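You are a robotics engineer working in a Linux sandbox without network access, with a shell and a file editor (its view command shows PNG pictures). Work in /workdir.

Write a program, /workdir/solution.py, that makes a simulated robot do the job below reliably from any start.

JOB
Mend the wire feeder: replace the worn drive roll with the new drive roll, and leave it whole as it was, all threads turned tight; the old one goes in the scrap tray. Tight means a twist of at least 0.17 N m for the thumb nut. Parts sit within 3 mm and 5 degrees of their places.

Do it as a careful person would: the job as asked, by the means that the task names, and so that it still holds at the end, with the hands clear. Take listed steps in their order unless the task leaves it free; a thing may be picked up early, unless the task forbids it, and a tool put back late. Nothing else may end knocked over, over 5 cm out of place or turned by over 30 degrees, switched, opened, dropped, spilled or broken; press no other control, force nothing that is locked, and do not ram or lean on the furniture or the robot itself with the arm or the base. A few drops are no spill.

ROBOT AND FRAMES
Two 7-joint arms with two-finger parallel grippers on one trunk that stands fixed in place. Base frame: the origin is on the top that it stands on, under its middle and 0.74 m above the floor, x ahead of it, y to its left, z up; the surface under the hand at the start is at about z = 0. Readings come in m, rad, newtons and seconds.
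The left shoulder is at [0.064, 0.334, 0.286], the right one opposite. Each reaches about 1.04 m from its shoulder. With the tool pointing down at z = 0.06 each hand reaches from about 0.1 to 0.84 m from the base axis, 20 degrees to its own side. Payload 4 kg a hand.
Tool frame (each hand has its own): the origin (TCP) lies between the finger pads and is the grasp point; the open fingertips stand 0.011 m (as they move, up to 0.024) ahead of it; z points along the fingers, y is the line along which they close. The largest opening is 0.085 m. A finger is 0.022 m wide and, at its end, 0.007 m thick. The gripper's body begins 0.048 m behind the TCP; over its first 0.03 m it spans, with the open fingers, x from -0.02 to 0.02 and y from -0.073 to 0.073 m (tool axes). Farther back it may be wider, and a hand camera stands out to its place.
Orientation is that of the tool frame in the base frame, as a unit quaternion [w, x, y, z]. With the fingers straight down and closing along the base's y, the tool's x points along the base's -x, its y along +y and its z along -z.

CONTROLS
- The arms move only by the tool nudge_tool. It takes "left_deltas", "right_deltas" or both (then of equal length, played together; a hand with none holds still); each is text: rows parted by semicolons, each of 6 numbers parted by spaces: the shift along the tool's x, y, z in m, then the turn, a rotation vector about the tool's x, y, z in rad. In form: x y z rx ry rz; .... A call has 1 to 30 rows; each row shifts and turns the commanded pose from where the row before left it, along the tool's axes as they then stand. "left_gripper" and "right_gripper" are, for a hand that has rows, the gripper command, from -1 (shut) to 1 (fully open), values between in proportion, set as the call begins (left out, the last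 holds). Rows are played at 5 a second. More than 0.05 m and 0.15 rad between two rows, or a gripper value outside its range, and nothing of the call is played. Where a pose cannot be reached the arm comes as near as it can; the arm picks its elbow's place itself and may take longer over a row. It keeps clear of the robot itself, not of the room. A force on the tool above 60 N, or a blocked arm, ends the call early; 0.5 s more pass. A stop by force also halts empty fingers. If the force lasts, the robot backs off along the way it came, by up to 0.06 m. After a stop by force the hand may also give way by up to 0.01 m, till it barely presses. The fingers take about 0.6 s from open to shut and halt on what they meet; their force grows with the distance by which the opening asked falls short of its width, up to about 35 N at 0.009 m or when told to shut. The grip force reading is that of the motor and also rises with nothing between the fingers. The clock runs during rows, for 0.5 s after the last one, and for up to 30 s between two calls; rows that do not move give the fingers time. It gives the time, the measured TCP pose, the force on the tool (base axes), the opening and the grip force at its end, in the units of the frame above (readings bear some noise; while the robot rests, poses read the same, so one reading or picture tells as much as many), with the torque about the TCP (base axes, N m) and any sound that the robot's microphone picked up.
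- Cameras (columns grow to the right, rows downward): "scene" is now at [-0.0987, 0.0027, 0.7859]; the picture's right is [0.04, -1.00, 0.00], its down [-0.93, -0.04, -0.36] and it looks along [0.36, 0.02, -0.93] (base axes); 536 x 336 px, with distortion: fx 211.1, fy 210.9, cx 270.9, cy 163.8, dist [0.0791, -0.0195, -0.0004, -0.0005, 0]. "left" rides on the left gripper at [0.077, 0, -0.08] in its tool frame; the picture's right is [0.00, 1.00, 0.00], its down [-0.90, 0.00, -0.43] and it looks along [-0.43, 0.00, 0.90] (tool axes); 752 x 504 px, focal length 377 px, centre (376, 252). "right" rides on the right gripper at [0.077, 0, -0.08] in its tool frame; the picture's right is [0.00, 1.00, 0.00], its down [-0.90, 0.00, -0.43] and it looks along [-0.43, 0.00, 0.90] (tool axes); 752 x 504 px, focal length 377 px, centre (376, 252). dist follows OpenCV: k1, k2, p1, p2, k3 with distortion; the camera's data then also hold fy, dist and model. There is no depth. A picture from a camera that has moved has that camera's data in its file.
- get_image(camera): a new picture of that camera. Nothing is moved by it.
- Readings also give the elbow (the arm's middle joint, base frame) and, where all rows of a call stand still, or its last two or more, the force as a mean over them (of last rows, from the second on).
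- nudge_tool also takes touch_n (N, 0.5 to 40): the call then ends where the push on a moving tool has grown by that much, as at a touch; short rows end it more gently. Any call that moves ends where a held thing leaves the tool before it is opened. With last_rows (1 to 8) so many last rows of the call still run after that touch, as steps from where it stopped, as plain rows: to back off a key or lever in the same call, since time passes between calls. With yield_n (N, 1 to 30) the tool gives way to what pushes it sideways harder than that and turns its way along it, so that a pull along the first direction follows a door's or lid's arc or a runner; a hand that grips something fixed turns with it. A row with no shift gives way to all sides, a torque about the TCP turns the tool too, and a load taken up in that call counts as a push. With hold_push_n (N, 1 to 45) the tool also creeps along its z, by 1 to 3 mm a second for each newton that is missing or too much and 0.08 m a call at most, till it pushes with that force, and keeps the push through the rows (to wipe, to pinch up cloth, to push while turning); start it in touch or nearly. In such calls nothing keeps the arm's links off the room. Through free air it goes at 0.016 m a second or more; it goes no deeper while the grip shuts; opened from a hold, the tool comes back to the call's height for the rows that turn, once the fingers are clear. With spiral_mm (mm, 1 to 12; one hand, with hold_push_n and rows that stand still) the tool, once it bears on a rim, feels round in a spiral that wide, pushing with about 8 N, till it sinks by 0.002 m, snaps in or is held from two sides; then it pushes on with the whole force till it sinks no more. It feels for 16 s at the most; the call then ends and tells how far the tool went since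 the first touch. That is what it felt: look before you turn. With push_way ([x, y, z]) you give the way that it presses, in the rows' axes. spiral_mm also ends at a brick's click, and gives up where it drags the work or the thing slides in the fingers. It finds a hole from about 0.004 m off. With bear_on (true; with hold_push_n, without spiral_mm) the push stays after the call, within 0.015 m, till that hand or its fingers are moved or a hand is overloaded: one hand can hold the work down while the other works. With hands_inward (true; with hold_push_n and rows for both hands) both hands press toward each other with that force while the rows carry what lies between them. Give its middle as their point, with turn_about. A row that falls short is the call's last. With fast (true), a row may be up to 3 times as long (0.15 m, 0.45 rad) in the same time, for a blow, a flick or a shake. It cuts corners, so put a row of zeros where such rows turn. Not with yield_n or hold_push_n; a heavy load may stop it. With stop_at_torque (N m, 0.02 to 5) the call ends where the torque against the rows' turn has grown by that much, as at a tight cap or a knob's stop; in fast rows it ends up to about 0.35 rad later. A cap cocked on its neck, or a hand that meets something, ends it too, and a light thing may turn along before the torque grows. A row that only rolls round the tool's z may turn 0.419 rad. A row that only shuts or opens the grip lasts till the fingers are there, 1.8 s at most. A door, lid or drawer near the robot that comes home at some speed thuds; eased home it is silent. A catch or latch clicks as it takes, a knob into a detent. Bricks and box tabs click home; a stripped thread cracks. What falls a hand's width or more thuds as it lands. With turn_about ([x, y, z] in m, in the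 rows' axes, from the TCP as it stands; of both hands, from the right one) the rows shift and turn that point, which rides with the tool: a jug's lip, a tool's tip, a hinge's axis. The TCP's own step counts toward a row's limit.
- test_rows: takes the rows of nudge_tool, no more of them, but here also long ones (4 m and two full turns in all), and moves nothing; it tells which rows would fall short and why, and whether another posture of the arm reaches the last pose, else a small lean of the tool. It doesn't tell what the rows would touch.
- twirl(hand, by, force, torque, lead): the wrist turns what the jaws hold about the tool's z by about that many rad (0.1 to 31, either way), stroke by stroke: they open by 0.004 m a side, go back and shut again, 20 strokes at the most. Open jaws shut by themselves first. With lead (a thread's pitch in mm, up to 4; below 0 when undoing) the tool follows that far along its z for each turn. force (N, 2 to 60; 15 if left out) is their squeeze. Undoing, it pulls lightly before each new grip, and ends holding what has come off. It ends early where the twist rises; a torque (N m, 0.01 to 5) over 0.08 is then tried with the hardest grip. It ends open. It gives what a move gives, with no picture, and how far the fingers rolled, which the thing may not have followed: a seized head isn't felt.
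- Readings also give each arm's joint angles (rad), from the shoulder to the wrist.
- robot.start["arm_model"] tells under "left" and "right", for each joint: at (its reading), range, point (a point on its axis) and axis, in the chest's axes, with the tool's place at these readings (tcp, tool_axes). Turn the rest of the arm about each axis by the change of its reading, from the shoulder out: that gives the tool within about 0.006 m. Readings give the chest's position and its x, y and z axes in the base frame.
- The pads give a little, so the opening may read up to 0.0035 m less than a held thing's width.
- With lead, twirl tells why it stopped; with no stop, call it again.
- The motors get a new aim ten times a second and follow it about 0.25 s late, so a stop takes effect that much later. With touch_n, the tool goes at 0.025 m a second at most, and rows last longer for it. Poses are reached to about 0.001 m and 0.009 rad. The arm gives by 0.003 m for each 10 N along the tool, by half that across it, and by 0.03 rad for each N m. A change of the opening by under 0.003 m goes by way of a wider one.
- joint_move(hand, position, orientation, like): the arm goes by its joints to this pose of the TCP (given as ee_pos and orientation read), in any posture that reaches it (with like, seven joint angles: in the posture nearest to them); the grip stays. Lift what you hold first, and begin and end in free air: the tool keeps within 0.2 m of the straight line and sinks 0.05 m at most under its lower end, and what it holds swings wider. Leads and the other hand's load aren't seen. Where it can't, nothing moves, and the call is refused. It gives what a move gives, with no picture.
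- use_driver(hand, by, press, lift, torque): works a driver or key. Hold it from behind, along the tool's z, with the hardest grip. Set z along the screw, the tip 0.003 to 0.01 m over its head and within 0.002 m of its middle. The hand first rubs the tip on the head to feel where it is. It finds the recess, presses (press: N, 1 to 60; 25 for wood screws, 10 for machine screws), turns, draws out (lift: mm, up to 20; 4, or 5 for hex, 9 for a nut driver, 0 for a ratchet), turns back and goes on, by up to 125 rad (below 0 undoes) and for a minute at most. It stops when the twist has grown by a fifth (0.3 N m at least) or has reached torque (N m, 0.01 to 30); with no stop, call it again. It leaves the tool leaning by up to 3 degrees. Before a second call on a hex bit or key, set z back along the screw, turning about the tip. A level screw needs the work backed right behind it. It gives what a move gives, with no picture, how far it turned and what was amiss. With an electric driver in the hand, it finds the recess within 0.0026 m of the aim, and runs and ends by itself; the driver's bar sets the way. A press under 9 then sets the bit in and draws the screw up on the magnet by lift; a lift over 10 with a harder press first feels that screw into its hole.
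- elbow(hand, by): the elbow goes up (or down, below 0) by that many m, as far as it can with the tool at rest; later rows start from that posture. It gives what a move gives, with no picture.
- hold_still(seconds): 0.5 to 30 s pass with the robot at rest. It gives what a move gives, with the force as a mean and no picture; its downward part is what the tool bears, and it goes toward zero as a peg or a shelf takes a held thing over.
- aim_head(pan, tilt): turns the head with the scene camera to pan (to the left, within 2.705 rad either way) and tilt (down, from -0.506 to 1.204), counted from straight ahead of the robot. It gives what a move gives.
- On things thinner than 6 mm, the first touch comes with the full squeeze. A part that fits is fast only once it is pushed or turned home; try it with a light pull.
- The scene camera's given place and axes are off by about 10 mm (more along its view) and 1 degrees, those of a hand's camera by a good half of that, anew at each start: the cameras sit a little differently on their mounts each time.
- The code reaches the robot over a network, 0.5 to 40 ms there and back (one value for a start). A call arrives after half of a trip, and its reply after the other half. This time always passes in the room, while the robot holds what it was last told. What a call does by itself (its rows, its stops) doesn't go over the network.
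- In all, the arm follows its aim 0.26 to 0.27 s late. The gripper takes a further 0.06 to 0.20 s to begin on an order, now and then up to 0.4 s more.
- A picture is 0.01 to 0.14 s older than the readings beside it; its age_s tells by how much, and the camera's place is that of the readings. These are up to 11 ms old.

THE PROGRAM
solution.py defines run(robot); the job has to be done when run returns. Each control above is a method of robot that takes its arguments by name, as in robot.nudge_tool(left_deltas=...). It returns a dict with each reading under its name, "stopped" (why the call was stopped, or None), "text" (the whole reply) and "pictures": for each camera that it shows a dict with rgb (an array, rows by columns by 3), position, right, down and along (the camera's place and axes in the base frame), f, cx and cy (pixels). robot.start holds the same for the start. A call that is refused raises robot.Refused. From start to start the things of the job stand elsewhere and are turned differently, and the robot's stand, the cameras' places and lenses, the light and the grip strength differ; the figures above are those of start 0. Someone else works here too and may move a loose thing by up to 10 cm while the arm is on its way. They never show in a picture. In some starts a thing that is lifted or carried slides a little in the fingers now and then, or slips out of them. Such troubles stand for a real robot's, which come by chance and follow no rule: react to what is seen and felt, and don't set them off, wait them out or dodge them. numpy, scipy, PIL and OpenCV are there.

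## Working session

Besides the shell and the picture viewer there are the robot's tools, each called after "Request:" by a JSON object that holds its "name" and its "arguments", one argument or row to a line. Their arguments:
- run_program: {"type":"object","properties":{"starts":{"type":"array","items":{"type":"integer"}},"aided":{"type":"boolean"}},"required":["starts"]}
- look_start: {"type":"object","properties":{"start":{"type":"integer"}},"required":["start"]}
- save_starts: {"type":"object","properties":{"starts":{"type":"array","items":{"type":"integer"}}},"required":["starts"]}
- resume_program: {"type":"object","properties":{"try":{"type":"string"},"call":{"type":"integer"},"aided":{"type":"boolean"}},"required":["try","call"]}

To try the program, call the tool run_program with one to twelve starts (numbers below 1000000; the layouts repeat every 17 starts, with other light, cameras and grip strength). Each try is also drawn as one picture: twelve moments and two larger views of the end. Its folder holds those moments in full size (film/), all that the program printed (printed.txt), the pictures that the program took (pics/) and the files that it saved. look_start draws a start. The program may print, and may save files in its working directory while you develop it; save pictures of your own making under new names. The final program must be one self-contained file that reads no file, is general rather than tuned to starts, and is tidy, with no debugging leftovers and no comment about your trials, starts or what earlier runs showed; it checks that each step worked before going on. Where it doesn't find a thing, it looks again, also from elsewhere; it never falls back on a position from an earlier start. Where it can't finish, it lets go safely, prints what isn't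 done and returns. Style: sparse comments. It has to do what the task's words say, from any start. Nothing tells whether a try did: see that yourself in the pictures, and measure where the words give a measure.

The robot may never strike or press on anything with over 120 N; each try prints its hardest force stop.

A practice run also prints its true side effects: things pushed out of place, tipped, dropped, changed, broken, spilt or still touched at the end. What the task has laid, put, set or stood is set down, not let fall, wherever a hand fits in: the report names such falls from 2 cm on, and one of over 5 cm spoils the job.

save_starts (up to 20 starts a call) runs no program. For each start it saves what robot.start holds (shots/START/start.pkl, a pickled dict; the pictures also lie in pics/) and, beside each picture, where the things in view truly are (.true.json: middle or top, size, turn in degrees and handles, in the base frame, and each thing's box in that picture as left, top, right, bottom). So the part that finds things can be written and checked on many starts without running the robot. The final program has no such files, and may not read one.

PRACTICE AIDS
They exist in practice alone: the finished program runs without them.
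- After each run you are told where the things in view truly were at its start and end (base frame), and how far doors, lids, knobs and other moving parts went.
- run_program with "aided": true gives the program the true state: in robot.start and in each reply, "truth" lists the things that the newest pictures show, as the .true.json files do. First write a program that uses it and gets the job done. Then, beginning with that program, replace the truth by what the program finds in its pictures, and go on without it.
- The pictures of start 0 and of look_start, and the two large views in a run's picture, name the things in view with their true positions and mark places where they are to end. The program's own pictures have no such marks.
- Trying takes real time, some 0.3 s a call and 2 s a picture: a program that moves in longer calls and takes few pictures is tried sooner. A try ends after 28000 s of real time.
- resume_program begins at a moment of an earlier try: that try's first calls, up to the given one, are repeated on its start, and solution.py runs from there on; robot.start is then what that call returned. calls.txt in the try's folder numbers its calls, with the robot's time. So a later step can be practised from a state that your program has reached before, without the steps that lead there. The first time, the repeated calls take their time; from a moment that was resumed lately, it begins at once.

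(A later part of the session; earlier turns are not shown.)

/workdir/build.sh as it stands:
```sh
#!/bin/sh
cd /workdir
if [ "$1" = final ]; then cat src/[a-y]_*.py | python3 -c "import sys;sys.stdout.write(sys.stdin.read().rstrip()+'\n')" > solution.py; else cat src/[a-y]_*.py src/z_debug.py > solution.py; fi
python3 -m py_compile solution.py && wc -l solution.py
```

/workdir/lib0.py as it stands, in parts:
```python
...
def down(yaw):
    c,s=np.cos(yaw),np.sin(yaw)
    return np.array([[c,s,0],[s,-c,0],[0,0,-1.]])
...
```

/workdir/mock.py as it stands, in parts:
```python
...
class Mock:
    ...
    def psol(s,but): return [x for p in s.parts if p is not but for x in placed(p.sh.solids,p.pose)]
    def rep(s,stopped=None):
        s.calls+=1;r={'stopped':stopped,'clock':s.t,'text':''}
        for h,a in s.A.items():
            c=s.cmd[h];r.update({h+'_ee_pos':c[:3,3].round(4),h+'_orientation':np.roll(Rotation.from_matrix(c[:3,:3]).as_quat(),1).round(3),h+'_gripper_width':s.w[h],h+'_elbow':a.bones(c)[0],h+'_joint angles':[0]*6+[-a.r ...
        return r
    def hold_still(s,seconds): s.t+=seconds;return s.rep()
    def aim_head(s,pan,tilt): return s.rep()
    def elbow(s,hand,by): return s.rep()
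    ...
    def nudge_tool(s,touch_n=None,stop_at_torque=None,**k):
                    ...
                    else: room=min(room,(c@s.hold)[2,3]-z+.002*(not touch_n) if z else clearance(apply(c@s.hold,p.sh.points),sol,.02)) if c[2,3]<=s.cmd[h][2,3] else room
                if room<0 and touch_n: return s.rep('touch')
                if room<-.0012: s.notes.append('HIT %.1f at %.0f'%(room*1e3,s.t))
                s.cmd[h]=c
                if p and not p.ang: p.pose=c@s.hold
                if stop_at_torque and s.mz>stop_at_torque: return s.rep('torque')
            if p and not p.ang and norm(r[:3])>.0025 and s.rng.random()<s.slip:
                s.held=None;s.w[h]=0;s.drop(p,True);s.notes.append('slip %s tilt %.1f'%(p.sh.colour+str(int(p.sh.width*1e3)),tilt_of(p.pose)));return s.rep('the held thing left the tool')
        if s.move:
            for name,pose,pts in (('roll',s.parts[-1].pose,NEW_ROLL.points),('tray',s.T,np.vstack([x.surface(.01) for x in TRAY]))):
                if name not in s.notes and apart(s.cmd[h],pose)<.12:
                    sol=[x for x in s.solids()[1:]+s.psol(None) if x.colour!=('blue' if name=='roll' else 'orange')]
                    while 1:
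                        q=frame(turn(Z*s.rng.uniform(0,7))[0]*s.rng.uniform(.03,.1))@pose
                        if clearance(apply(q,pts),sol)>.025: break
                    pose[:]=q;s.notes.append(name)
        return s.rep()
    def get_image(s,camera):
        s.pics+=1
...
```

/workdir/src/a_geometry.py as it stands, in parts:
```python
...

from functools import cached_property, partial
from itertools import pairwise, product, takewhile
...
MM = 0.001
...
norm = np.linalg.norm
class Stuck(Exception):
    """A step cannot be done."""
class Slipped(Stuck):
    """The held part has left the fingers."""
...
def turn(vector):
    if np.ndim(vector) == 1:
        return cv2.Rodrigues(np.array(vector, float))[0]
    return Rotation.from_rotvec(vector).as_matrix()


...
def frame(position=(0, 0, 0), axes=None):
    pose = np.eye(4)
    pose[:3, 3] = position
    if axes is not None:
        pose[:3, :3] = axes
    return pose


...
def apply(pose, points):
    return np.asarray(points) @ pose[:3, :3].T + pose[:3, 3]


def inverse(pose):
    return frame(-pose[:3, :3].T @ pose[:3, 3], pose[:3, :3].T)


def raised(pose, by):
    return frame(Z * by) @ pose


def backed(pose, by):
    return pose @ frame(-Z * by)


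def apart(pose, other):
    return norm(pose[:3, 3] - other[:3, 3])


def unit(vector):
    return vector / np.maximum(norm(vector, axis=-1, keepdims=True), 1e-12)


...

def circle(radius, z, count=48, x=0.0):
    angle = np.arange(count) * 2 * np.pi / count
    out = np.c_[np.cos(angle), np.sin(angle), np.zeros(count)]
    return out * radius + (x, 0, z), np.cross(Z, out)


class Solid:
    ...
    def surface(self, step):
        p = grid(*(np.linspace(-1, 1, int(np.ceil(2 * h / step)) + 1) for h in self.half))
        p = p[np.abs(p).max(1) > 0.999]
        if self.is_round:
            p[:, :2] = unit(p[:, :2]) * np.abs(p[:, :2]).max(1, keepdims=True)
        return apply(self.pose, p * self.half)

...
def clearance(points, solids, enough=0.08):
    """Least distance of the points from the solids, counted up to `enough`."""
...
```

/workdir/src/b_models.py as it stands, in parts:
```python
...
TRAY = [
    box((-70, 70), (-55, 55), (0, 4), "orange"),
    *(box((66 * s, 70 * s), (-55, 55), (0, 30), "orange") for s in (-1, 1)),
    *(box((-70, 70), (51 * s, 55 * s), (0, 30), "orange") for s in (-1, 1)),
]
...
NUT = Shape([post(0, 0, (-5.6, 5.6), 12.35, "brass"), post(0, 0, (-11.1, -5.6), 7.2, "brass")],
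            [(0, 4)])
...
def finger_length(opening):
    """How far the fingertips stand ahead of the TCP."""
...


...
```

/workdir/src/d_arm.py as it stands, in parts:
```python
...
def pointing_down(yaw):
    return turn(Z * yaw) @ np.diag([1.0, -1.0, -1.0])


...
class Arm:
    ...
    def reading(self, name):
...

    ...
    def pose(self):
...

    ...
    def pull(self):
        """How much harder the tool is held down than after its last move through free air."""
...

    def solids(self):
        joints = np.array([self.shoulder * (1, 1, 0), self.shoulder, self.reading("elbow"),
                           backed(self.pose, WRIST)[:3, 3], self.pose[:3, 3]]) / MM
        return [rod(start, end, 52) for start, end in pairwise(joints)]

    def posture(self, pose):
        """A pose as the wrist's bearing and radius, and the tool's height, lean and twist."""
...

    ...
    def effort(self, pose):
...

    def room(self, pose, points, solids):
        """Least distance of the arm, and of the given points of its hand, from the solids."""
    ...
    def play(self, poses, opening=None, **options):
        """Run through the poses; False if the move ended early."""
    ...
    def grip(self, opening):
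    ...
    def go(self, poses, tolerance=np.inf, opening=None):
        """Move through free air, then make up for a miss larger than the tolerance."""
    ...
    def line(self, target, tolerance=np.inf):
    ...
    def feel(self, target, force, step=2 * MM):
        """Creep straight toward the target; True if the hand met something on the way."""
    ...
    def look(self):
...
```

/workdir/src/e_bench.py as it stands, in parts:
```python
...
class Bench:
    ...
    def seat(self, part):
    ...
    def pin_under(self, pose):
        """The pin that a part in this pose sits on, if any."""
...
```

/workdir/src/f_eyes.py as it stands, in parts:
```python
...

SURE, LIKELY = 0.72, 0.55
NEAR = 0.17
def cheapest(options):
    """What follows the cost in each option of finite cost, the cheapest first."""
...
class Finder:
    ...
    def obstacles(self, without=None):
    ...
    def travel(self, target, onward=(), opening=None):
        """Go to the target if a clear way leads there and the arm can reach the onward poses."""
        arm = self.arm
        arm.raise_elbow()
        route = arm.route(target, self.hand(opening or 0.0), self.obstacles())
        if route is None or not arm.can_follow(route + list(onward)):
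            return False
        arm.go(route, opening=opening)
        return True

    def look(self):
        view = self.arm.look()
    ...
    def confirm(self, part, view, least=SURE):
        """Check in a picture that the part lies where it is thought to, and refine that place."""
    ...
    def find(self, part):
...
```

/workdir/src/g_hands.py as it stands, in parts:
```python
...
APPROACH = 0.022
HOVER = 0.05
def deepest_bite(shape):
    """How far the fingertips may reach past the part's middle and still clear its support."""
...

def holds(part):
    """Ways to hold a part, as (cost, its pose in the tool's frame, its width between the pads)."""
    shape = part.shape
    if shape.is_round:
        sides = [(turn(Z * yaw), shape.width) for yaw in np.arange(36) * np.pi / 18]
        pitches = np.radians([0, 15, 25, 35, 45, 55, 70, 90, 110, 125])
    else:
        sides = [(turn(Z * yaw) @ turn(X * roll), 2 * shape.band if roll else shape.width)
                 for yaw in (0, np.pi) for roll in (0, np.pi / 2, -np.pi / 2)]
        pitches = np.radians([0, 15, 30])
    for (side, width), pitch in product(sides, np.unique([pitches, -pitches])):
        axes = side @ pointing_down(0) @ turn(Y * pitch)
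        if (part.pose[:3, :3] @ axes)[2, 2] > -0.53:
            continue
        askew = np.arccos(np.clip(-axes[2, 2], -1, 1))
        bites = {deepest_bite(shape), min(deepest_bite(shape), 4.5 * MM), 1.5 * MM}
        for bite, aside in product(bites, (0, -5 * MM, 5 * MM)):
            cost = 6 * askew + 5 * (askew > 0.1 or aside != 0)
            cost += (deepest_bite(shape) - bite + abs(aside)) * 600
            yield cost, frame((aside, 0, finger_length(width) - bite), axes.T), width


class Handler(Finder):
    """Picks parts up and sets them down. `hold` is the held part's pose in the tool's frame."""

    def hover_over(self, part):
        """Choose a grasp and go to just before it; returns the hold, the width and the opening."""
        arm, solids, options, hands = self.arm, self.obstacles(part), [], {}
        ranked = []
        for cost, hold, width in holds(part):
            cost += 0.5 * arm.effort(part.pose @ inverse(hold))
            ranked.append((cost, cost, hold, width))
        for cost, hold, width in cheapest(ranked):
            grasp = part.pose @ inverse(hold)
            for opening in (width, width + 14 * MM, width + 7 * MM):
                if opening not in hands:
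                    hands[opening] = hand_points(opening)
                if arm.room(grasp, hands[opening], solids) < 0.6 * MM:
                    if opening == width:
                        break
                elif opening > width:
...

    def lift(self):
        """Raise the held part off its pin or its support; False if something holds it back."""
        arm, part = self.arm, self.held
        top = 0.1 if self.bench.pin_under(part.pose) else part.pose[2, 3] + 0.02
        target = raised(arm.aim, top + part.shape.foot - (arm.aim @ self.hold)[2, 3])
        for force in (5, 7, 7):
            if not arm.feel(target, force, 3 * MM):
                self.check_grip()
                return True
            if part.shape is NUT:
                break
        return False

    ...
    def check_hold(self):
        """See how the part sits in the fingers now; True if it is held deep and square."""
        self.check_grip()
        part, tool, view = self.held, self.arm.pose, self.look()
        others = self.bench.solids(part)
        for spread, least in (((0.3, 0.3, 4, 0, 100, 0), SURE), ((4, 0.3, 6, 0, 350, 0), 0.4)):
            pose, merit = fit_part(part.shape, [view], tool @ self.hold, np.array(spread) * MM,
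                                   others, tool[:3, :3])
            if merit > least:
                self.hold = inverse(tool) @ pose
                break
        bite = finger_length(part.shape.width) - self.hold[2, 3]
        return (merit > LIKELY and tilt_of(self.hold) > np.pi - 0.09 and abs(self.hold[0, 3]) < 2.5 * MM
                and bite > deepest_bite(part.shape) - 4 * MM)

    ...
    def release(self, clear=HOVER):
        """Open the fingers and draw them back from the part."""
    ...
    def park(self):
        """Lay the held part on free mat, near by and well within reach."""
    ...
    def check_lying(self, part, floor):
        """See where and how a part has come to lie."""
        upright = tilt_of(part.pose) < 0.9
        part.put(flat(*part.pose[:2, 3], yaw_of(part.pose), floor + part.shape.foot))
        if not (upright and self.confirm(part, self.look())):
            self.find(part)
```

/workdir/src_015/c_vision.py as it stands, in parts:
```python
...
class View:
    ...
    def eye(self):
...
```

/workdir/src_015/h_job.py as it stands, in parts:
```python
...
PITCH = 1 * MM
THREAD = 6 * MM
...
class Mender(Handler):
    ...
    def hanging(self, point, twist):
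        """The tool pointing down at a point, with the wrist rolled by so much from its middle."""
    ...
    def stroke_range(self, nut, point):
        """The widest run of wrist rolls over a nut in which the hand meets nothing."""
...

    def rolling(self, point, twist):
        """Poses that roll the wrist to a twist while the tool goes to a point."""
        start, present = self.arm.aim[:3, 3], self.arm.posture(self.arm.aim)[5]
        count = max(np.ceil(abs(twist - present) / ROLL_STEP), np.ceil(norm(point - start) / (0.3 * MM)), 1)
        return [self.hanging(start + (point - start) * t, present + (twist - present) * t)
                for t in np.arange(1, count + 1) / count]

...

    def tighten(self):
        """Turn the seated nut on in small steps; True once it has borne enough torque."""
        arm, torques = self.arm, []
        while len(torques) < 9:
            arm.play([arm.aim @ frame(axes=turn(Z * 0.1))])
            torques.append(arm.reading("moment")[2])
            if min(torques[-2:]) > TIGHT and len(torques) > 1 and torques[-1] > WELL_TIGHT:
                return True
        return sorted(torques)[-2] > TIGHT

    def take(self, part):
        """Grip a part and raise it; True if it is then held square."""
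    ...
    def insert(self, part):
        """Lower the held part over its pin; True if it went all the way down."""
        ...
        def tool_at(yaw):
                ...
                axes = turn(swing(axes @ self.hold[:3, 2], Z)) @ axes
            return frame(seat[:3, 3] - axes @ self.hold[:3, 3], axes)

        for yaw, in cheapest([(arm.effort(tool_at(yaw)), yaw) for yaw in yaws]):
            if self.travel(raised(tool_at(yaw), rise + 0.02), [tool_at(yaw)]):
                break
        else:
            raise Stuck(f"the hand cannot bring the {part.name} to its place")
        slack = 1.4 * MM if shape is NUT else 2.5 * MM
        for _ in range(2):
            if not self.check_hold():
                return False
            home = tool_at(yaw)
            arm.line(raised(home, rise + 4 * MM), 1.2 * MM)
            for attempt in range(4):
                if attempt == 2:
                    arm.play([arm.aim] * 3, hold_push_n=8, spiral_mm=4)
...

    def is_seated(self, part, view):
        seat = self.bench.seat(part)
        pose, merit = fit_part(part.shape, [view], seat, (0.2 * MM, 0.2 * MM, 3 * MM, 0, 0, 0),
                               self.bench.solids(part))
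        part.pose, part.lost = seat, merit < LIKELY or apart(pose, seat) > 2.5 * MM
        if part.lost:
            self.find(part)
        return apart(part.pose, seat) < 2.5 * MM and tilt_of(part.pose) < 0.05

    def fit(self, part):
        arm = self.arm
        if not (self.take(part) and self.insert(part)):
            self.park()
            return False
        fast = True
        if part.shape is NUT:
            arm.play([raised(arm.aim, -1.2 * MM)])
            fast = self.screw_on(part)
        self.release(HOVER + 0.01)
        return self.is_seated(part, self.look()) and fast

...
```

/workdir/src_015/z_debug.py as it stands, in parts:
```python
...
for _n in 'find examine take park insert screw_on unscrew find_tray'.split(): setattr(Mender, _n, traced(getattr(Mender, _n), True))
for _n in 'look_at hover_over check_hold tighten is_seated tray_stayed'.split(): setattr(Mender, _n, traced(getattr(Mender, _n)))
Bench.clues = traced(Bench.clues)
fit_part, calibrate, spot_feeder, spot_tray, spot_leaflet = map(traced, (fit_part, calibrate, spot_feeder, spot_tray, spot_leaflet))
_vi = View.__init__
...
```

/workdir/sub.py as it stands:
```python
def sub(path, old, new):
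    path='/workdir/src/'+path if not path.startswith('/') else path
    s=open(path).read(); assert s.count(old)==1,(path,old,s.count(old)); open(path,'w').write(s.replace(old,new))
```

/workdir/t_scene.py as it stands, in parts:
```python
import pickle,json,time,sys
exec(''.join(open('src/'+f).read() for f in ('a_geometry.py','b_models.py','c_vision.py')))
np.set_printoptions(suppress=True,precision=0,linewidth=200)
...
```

```bash
cd /workdir && cat > e.py <<'E'
from sub import sub
sub('f_eyes.py','SURE, LIKELY = 0.72, 0.55','SURE, LIKELY, FAINT = 0.72, 0.55, 0.42')
s=open('src/g_hands.py').read()
a=s.index('def holds(part)');b=s.index('    def lift(self')
s=s[:a]+'''def holds(part):
    """Ways to hold a part, as (cost, its pose in the tool's frame, its width between the pads)."""
    shape, deepest = part.shape, deepest_bite(part.shape)
    if shape.is_round:
        sides = [(turn(Z * yaw), shape.width) for yaw in np.arange(36) * np.pi / 18]
        pitches, asides = [0, 15, 25, 35, 45, 55, 70, 90, 110, 125], [0, 5]
    else:
        sides = [(turn(Z * yaw) @ turn(X * roll), 2 * shape.band if roll else shape.width)
                 for yaw in (0, np.pi) for roll in (0, np.pi / 2, -np.pi / 2)]
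        pitches, asides = [0, 15, 30, 45], [0, 25, 45]
    for (side, width), pitch in product(sides, np.radians(both_ways(pitches))):
        axes = side @ pointing_down(0) @ turn(Y * pitch)
        if (part.pose[:3, :3] @ axes)[2, 2] > -0.53:
            continue
        askew = np.arccos(np.clip(-axes[2, 2], -1, 1))
        for bite, aside in product({deepest, min(deepest, 4.5 * MM), 1.5 * MM}, both_ways(asides)):
            cost = 6 * askew + 5 * (askew > 0.1 or aside != 0)
            cost += 600 * (deepest - bite) + 3 * abs(aside) / asides[1]
            yield cost, frame((aside * MM, 0, finger_length(width) - bite), axes.T), width


class Handler(Finder):
    """Picks parts up and sets them down. `hold` is the held part's pose in the tool's frame."""

    def grasp_cost(self, part, grasp, failed):
        """Against a grasp speak strain, a grazing view of the part and likeness to a failed one."""
        sight = unit((grasp @ self.arm.camera - part.pose)[:3, 3])
        alike = sum(norm(grasp[:3, :3] - other[:3, :3]) < 0.6 for other in failed)
        return 0.5 * self.arm.effort(grasp) + 12 * max(0.6 - sight[2], 0) + 3 * alike

    def hover_over(self, part, failed):
        """Choose a grasp and go to just before it; returns the hold, the width and the opening."""
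        arm, solids, hand, options = self.arm, self.obstacles(part), cache(hand_points), []
        ranked = [(cost + self.grasp_cost(part, part.pose @ inverse(hold), failed), hold, width)
                  for cost, hold, width in holds(part)]
        for cost, hold, width in sorted(ranked, key=lambda option: option[0]):
            grasp = part.pose @ inverse(hold)
            if np.isinf(cost) or len(options) > 70:
                break
            if arm.room(grasp, hand(width), solids) < 0.6 * MM:
                continue
            for gap in (14 * MM, 7 * MM):
                room, *before = (arm.room(backed(grasp, back), hand(width + gap), solids)
                                 for back in (0, 6 * MM, APPROACH, HOVER))
                if room > 0.6 * MM and min(before) > MM:
                    cramped = 700 * max(6 * MM - min(before), 0) + 400 * (14 * MM - gap)
                    options.append((cost + cramped, hold, width, width + gap))
        for hold, width, opening in cheapest(options):
            grasp = part.pose @ inverse(hold)
            if self.travel(backed(grasp, HOVER), [grasp], opening):
                return hold, width, opening
        raise Stuck(f"the hand cannot get at the {part.name}")

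    def stayed(self, part, least, slack):
        """Whether a new picture shows the part where it was thought to lie."""
        expected = part.pose
        return self.confirm(part, self.look(), least) and apart(expected, part.pose) < slack

    def grasp(self, part):
        """Close the fingers on a part, wherever it lies by now."""
        arm, failed = self.arm, []
        while len(failed) < 7:
            least = FAINT if part.lost else SURE
            if part.lost:
                self.find(part)
            hold, width, opening = self.hover_over(part, failed)
            failed.append(arm.aim)
            if not self.stayed(part, least, 6 * MM):
                continue
            pin = self.bench.pin_under(part.pose)
            if pin:
                part.pose[:2, 3] = (part.pose[:2, 3] + pin.pose[:2, 3]) / 2
            grasp = part.pose @ inverse(hold)
            arm.line(backed(grasp, APPROACH), 1.6 * MM)
            arrived = not arm.feel(grasp, 4, 4 * MM) or apart(arm.pose, grasp) < 2 * MM
            if arrived and (pin or self.stayed(part, 0.85 * least, 4 * MM)):
                arm.grip(0)
                if arm.spans(width):
                    self.held, self.hold = part, inverse(arm.pose) @ part.pose
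                    self.hold[1, 3] = 0
                    return
                arm.grip(opening)
            arm.line(backed(grasp, HOVER))
            part.lost = True
        raise Stuck(f"the {part.name} could not be gripped")

'''+s[b:]
open('src/g_hands.py','w').write(s)
sub('a_geometry.py','import cached_property, partial','import cache, cached_property, partial')
sub('a_geometry.py','''def circle(''','''def both_ways(values):
    return np.unique([values, np.negative(values)])


def circle(''')
sub('d_arm.py','''    def solids(self):
        joints''','''    def spans(self, width):
        return -4.5 * MM < self.opening - width < 2.5 * MM

    def solids(self):
        joints''')
sub('g_hands.py','''((4, 0.3, 6, 0, 350, 0), 0.4))''','''((4, 0.3, 6, 0, 350, 0), FAINT))''')
sub('g_hands.py','''self.confirm(part, self.look())):''','''self.confirm(part, self.look(), LIKELY if floor else SURE)):''')
s=open('src/h_job.py').read()
a=s.index('    def rolling(self');b=s.index('    def tighten(self')
s=s[:a]+'''    def rolling(self, point, twist, pivot=np.eye(4)):
        """Poses that roll the wrist to a twist while a pivot on the tool goes to a point."""
        start, present = (self.arm.aim @ pivot)[:3, 3], self.arm.posture(self.arm.aim)[5]
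        step = 0.14 if pivot[:3, 3].any() else 0.22
        count = np.ceil(max(abs(twist - present) / step, norm(point - start) / (0.3 * MM), 1))
        return [self.hanging(start + (point - start) * t, present + (twist - present) * t)
                @ inverse(pivot) for t in np.arange(1, count + 1) / count]

    def regrip(self, point, twist):
        """Let go of the nut, roll the wrist back and take hold again."""
        arm = self.arm
        level = frame((*arm.aim[:2, 3], point[2]), arm.aim[:3, :3])
        arm.play([level], NUT.width + 9 * MM)
        arm.go(self.rolling(point, twist), 1.6 * MM)
        arm.grip(0)
        if not arm.spans(NUT.width):
            raise Slipped("the thumb nut is not between the fingers")

    def unscrew(self, nut):
        """Turn the gripped nut loose, stroke by stroke, until a light pull takes it off."""
        arm = self.arm
        point = np.r_[nut.pose[:2, 3], arm.pose[2, 3]]
        highest = point[2] + max(nut.seat[2, 3] + THREAD - nut.pose[2, 3], 0)
        first, last = self.stroke_range(nut, point)
        for _ in range(int(75 / (last - first + 0.1))):
            self.regrip(point, first)
            risen = point + Z * PITCH * (last - first) / (2 * np.pi)
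            pulled = self.hanging(risen + Z * 2 * MM, last)
            arm.play(self.rolling(risen, last) + [pulled] * 5)
            point[2] = min(risen[2], highest)
            if arm.pull < 2 and self.lift():
                self.hold = frame(self.hold[:3, 3] * Z, pointing_down(0))
                return
        self.release()
        raise Stuck(f"the {nut.name} does not come loose")

    def start_thread(self, nut):
        """Press the nut on its stud and give it a first turn; True if it then resists a pull."""
        arm, pivot = self.arm, frame(self.hold[:3, 3] * (1, 1, 0))
        point = np.r_[self.bench.seat(nut)[:2, 3], arm.aim[2, 3] - 1.2 * MM]
        last = self.stroke_range(nut, point)[0]
        arm.play([frame(point, arm.aim[:3, :3]) @ inverse(pivot)])
        arm.play(self.rolling(point - Z * 0.7 * PITCH, last, pivot), stop_at_torque=0.12)
        turned = arm.aim
        for rise in np.array([3, 4.5, 6]) * MM:
            arm.play([raised(turned, rise)] * 5)
            if arm.pull > 3:
                arm.play([raised(turned, 1 * MM)])
                return True
        return False

    def screw_on(self, nut):
        """Run the started nut down its stud and tighten it; True once it is tight."""
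        arm = self.arm
        point = self.bench.seat(nut)[:3, 3] + Z * (finger_length(NUT.width) - deepest_bite(NUT))
        last, first = self.stroke_range(nut, point)
        lead = PITCH * (first - last) / (2 * np.pi)
        for _ in range(int(65 / (first - last + 0.1))):
            self.regrip(point, first)
            met = not arm.play(self.rolling(point - Z * lead, last), stop_at_torque=0.12)
            if met or arm.reading("moment")[2] > 0.1:
                self.regrip(point, min(max(arm.posture(arm.aim)[5], last + 1.2), first))
                if self.tighten():
                    return True
        return False

'''+s[b:]
a=s.index('        slack = 1.4 * MM if shape is NUT');b=s.index('    def is_seated(self')
s=s[:a]+'''        for round_ in range(3 if shape is NUT else 2):
            if not self.check_hold():
                return False
            home = tool_at(yaw)
            arm.line(raised(home, rise + 4 * MM), 1.2 * MM)
            if shape is NUT:
                self.lower(home, 1.4 * MM if round_ == 0 else 0)
                if self.start_thread(part):
                    return True
            elif self.lower(home, 2.5 * MM):
                return True
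            arm.feel(raised(arm.aim, home[2, 3] + rise + 0.02 - arm.aim[2, 3]), 12, 3 * MM)
        return False

    def lower(self, home, slack):
        """Feel down to a pose, seeking the hole if need be; True if the tool got that deep."""
        arm = self.arm
        for attempt in range(4):
            if attempt == 2:
                arm.play([arm.aim] * 3, hold_push_n=8, spiral_mm=4)
                arm.aim = arm.pose
                home = frame((*arm.aim[:2, 3], home[2, 3]), home[:3, :3])
            arm.feel(raised(home, -4 * MM), 5 + attempt)
            if arm.pose[2, 3] < home[2, 3] + slack:
                return True
        return False

'''+s[b:]
open('src/h_job.py','w').write(s)
sub('h_job.py','''        arm = self.arm
        if not (self.take(part) and self.insert(part)):
            self.park()
            return False
        fast = True
        if part.shape is NUT:
            arm.play([raised(arm.aim, -1.2 * MM)])
            fast = self.screw_on(part)
''','''        if not (self.take(part) and self.insert(part)):
            self.park()
            return False
        fast = part.shape is not NUT or self.screw_on(part)
''')
sub('z_debug.py',"'look_at hover_over check_hold tighten is_seated tray_stayed'","'look_at hover_over check_hold tighten is_seated tray_stayed start_thread lower stayed'")
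sub('z_debug.py',"fit_part, calibrate, spot_feeder, spot_tray, spot_leaflet = map(traced, (fit_part,","explore, fit_part, calibrate, spot_feeder, spot_tray, spot_leaflet = map(traced, (explore, fit_part,")
E
python3 e.py; ./lg.sh 015_start21 293 325 c; ./lg.sh 015_start21 30 75 c
```

```text
295 652.3 n10 gripper=-0.0894 p[521.5 210.3 77.8] F[0.18, 0.37, -0.23] M0.0 w39.1
297 654.0 n4 p[521.2 211.5 48.3] F[0.1, 0.23, -0.27] M0.0 w39.1
298 655.2 n3 p[521.4 210.6 48.3] F[-0.3, 0.21, 0.14] M0.02 w39.1
299 656.9 n6 touch_n=4 p[518.9 209.6 25.1] F[0.5, 0.1, 0.4] M0.0 w39.1
300 658.7 n2 gripper=-1 p[518.8 209.6 25.1] F[0.14, 0.08, 0.05] M-0.01 w24.8
301 661.2 n10 touch_n=5 p[520.2 209.5 56.5] F[-0.6, -0.4, -0.6] M0.02 w24.8
304 665.2 n14 p[291.6 123.7 129.7] F[-0.3, -0.21, -0.26] M-0.01 w24.8
306 666.7 n3 p[293.3 123.1 115.3] F[0.04, -0.33, -1.32] M-0.03 w24.8
307 668.5 n6 touch_n=5 p[292.8 122.9 107.8] F[-0.2, -0.4, -0.2] M0.03 w24.8 STOP 6 force on the tool
308 669.3 n1 p[292.8 122.9 107.8] F[-1.0, 1.8, 3.5] M0.03 w24.8
309 673.3 n17 stop_at_torque=0.12 p[294.2 123.9 107.1] F[1.2, 4.5, 3.8] M0.01 w24.3
310 674.8 n2 gripper=-0.207 p[293.3 122.1 102.3] F[0.5, -0.5, 0.8] M0.03 w33.2
311 679.8 n22 p[295.2 122.5 102.2] F[-0.09, 0.08, -0.06] M0.02 w33.2
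312 680.9 n2 gripper=-1 p[293.3 122.9 102. ] F[-2.43, 0.39, 0.99] M0.0 w24.6
313 685.5 n20 stop_at_torque=0.12 p[294.2 124. 101.6] F[0.4, 3.2, -0.6] M-0.01 w24.6
314 686.6 n2 gripper=-0.207 p[294.9 123.3 103.4] F[-0.7, 0.4, 0.0] M0.06 w34.0
315 691.5 n22 p[295.1 122.9 104.1] F[-0.07, 0.1, -0.05] M0.0 w34.0
316 692.7 n3 p[295. 122.7 103.2] F[-0.25, 0.16, 0.22] M0.01 w34.0
317 694.0 n2 gripper=-1 p[293.5 123.3 103.4] F[-1.61, 0.48, 0.69] M-0.02 w24.3
318 698.6 n20 stop_at_torque=0.12 p[293.9 123.8 102.6] F[-1.8, 5.0, -0.1] M-0.03 w24.3
319 700.4 n2 gripper=-0.207 p[294.8 123.2 103.9] F[-0.6, 0.0, 0.4] M-0.04 w34.3
320 705.3 n22 p[294.7 122.3 104.1] F[-0.19, 0.36, -0.13] M-0.02 w34.3
321 706.4 n3 p[294.1 123. 103.3] F[-0.52, 0.08, 0.31] M-0.03 w34.3
322 707.6 n2 gripper=-1 p[293.5 123.1 103.1] F[-1.68, -0.07, 0.5] M-0.01 w24.4
323 712.1 n20 stop_at_torque=0.12 p[294. 123.9 102.6] F[-2.9, 0.8, 0.0] M0.02 w24.4
324 713.5 n2 gripper=-0.207 p[294.4 123.6 104. ] F[-0.6, 0.0, -0.1] M0.02 w33.8
325 718.4 n22 p[294.5 123.9 103.9] F[-0.01, 0.22, 0.02] M-0.01 w33.8
30 53.6 n4 p[294.9 123.2 124.7] F[0.2, -0.09, -0.57] M-0.03 w38.5
31 55.4 n6 touch_n=4 p[293. 122.9 103.4] F[0.7, 0.5, 0.1] M0.03 w38.5
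32 56.7 n2 gripper=-1 p[293.3 122.9 103.5] F[0.96, 0.37, 0.12] M0.02 w24.6
33 58.1 n2 gripper=-0.207 p[293.3 122.9 103.5] F[0.4, -0.1, 0.2] M0.01 w33.3
34 60.0 n7 p[294.5 123.5 103.3] F[-0.21, -0.3, 0.38] M-0.01 w33.3
35 61.4 n2 gripper=-1 p[294.2 123.8 104.7] F[-0.04, 0.8, 1.74] M-0.01 w24.7
36 66.9 n25 p[293.3 123.1 105.1] F[-2.04, -3.04, -3.61] M0.02 w24.7
37 68.5 n2 gripper=-0.207 p[293.1 124. 104.2] F[0.7, -0.4, 0.8] M-0.02 w33.9
38 73.4 n22 p[293.2 123.5 104.3] F[-0.14, 0.0, -0.08] M0.01 w33.9
39 74.8 n2 gripper=-1 p[293.2 123.7 104.4] F[-0.22, 0.3, 0.24] M0.02 w24.7
40 80.3 n25 p[293.5 123.9 105.1] F[0.41, -0.32, -2.87] M0.0 w24.7
41 81.7 n2 gripper=-0.207 p[293.6 124.1 103.6] F[-0.2, 0.5, 0.4] M0.0 w33.6
42 86.6 n22 p[293.8 124.1 104.4] F[-0.06, 0.11, 0.1] M0.02 w33.6
43 88.0 n2 gripper=-1 p[293.9 124. 104.4] F[-0.09, -0.23, 0.06] M0.06 w24.9
44 93.5 n25 p[293.4 123.6 105.3] F[1.29, -2.78, -3.2] M0.04 w24.9
45 95.1 n2 gripper=-0.207 p[293. 124.2 103.5] F[-0.6, 0.0, 0.9] M0.01 w33.6
46 100.0 n22 p[293.5 123.3 103.4] F[0.01, 0.11, 0.06] M-0.01 w33.6
47 101.2 n3 p[293.3 123.2 104.6] F[0.05, -0.27, 0.0] M-0.03 w33.6
48 102.5 n2 gripper=-1 p[293.2 123.5 104.6] F[-0.34, 0.93, 0.47] M0.04 w24.8
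49 108.0 n25 p[293.6 123.9 105. ] F[1.31, -0.78, -9.23] M0.0 w24.8
50 109.6 n2 gripper=-0.207 p[293.9 123.5 106.7] F[-0.5, 0.2, 0.1] M-0.01 w33.6
51 114.5 n22 p[293.9 123.6 106.9] F[-0.32, 0.11, 0.37] M0.02 w33.6
52 115.9 n2 gripper=-1 p[293.7 124. 107. ] F[0.12, 0.38, 0.38] M0.02 w24.6
53 121.4 n25 p[293.5 123.5 107.1] F[-2.23, -1.85, -5.48] M0.02 w24.6
54 123.0 n2 gripper=-0.207 p[293.5 123.5 107.1] F[-0.1, 0.3, -0.6] M-0.01 w33.8
55 127.9 n22 p[293.3 123.9 106.9] F[-0.38, 0.05, -0.19] M-0.03 w33.8
56 129.5 n2 gripper=-1 p[293.4 123.7 107. ] F[0.17, -0.16, 0.16] M-0.01 w24.8
57 135.0 n25 p[293.5 123.9 107.5] F[0.41, -0.05, -2.74] M0.02 w24.8
58 136.2 n2 gripper=-0.207 p[293.8 123.5 107.5] F[-0.4, -0.4, 0.0] M0.02 w33.5
59 141.1 n22 p[293.6 123.3 106.9] F[-0.28, 0.36, 0.27] M0.0 w33.5
60 142.5 n2 gripper=-1 p[293.4 123.7 106.9] F[-0.32, 1.37, 0.44] M0.03 w24.9
61 148.0 n25 p[293.5 123.8 107.6] F[0.52, -0.88, -6.06] M0.03 w24.9
62 149.6 n2 gripper=-0.207 p[294.5 124. 106.7] F[0.4, 1.2, 0.1] M-0.04 w33.6
63 154.5 n22 p[293.4 124. 107.2] F[-0.3, 0.11, 0.17] M0.03 w33.6
64 155.9 n2 gripper=-1 p[293.4 123.8 107.2] F[0.15, 0.01, 0.19] M0.0 w25.1
65 161.4 n25 p[293.4 123.8 107.9] F[-1.32, -2.74, -4.92] M0.01 w25.1
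66 163.0 n2 gripper=-0.207 p[294. 123.7 109. ] F[-0.6, -0.4, -0.4] M-0.01 w33.5
67 167.9 n22 p[293.9 123.5 109.2] F[-0.27, 0.09, 0.04] M0.02 w33.5
68 169.1 n2 gripper=-1 p[293.8 123.9 109.3] F[-0.16, 0.36, 0.23] M-0.02 w25.1
69 174.6 n25 p[293.8 123.9 111.4] F[0.27, -0.03, -0.35] M-0.02 w25.1
70 176.4 n6 touch_n=5 p[293.9 123.9 127.3] F[-0.3, 0.0, -1.0] M-0.01 w25.1
73 180.7 n14 p[517.7 210.2 49. ] F[-0.15, -0.16, -1.02] M0.02 w25.1
74 183.1 n10 touch_n=3 p[519.6 210.1 27.5] F[0.2, 0.2, 1.2] M-0.03 w25.1 STOP 9 force on the tool
75 184.2 n2 gripper=-0.127 p[519.6 210.1 27.4] F[-0.15, -0.2, 0.09] M0.01 w37.5
```

```bash
cd /workdir && cat > e.py <<'E'
from sub import sub
s=open('mock.py').read()
a=s.index("        if s.move:\n");b=s.index("        return s.rep()\n    def get_image")
s=s[:a]+'''        if s.move:
            things=[(i,q,q.pose,q.sh.points) for i,q in enumerate(s.parts) if q is not s.held and q.pose[2,3]<.02 and i!=4]+[('tray',None,s.T,np.vstack([x.surface(.01) for x in TRAY]))]
            for name,part,pose,pts in things:
                d=apart(s.cmd[h],pose);was=s.__dict__.setdefault('dist',{}).get(name,0);s.dist[name]=d
                if was>.09>d and s.rng.random()<s.move and 'moved%s'%name not in s.notes:
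                    sol=[x for x in s.solids()[1:]+s.psol(part) if part or x.colour!='orange']
                    for _ in range(200):
                        q=frame(turn(Z*s.rng.uniform(0,7))[0]*s.rng.uniform(.03,.1))@pose
                        if clearance(apply(q,pts),sol)>.01: pose[:]=q;s.notes.append('moved%s'%name);break
'''+s[b:]
s=s.replace("s.notes[:8]","s.notes[:12]")
open('mock.py','w').write(s)
E
python3 e.py; ./build.sh; export OMP_NUM_THREADS=1 OPENBLAS_NUM_THREADS=1; (python3 mock.py "seed=1" 6 12 11 > m1.log 2>&1 &  python3 mock.py "seed=1,move=0.7" 7 16 > m2.log 2>&1; wait); cat m1.log m2.log
```

```text
1830 solution.py
The feeder is mended.
6 OK sim 745 cpu 46 calls 308 pics 51 room 15 []
The feeder is mended.
12 OK sim 724 cpu 61 calls 300 pics 51 room 16 []
The feeder is mended.
11 OK sim 738 cpu 55 calls 300 pics 51 room 8 []
The feeder is mended.
7 OK sim 825 cpu 91 calls 357 pics 76 room 13 ['moved0', 'moved5', 'HIT -2.3 at 292', 'HIT -2.3 at 292', 'movedtray', 'moved3', 'moved2', 'moved1']
The feeder is mended.
16 OK sim 793 cpu 90 calls 337 pics 68 room 9 ['moved1', 'moved3', 'moved2', 'moved0']
```

```bash
cd /workdir && export OMP_NUM_THREADS=1 OPENBLAS_NUM_THREADS=1; nohup nice python3 mock.py "seed=2,slip=0.015,move=0.3" 0 1 2 3 4 5 6 7 8 9 10 11 12 13 14 15 16 > m1.log 2>&1 &
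```

```text
(no output)
```

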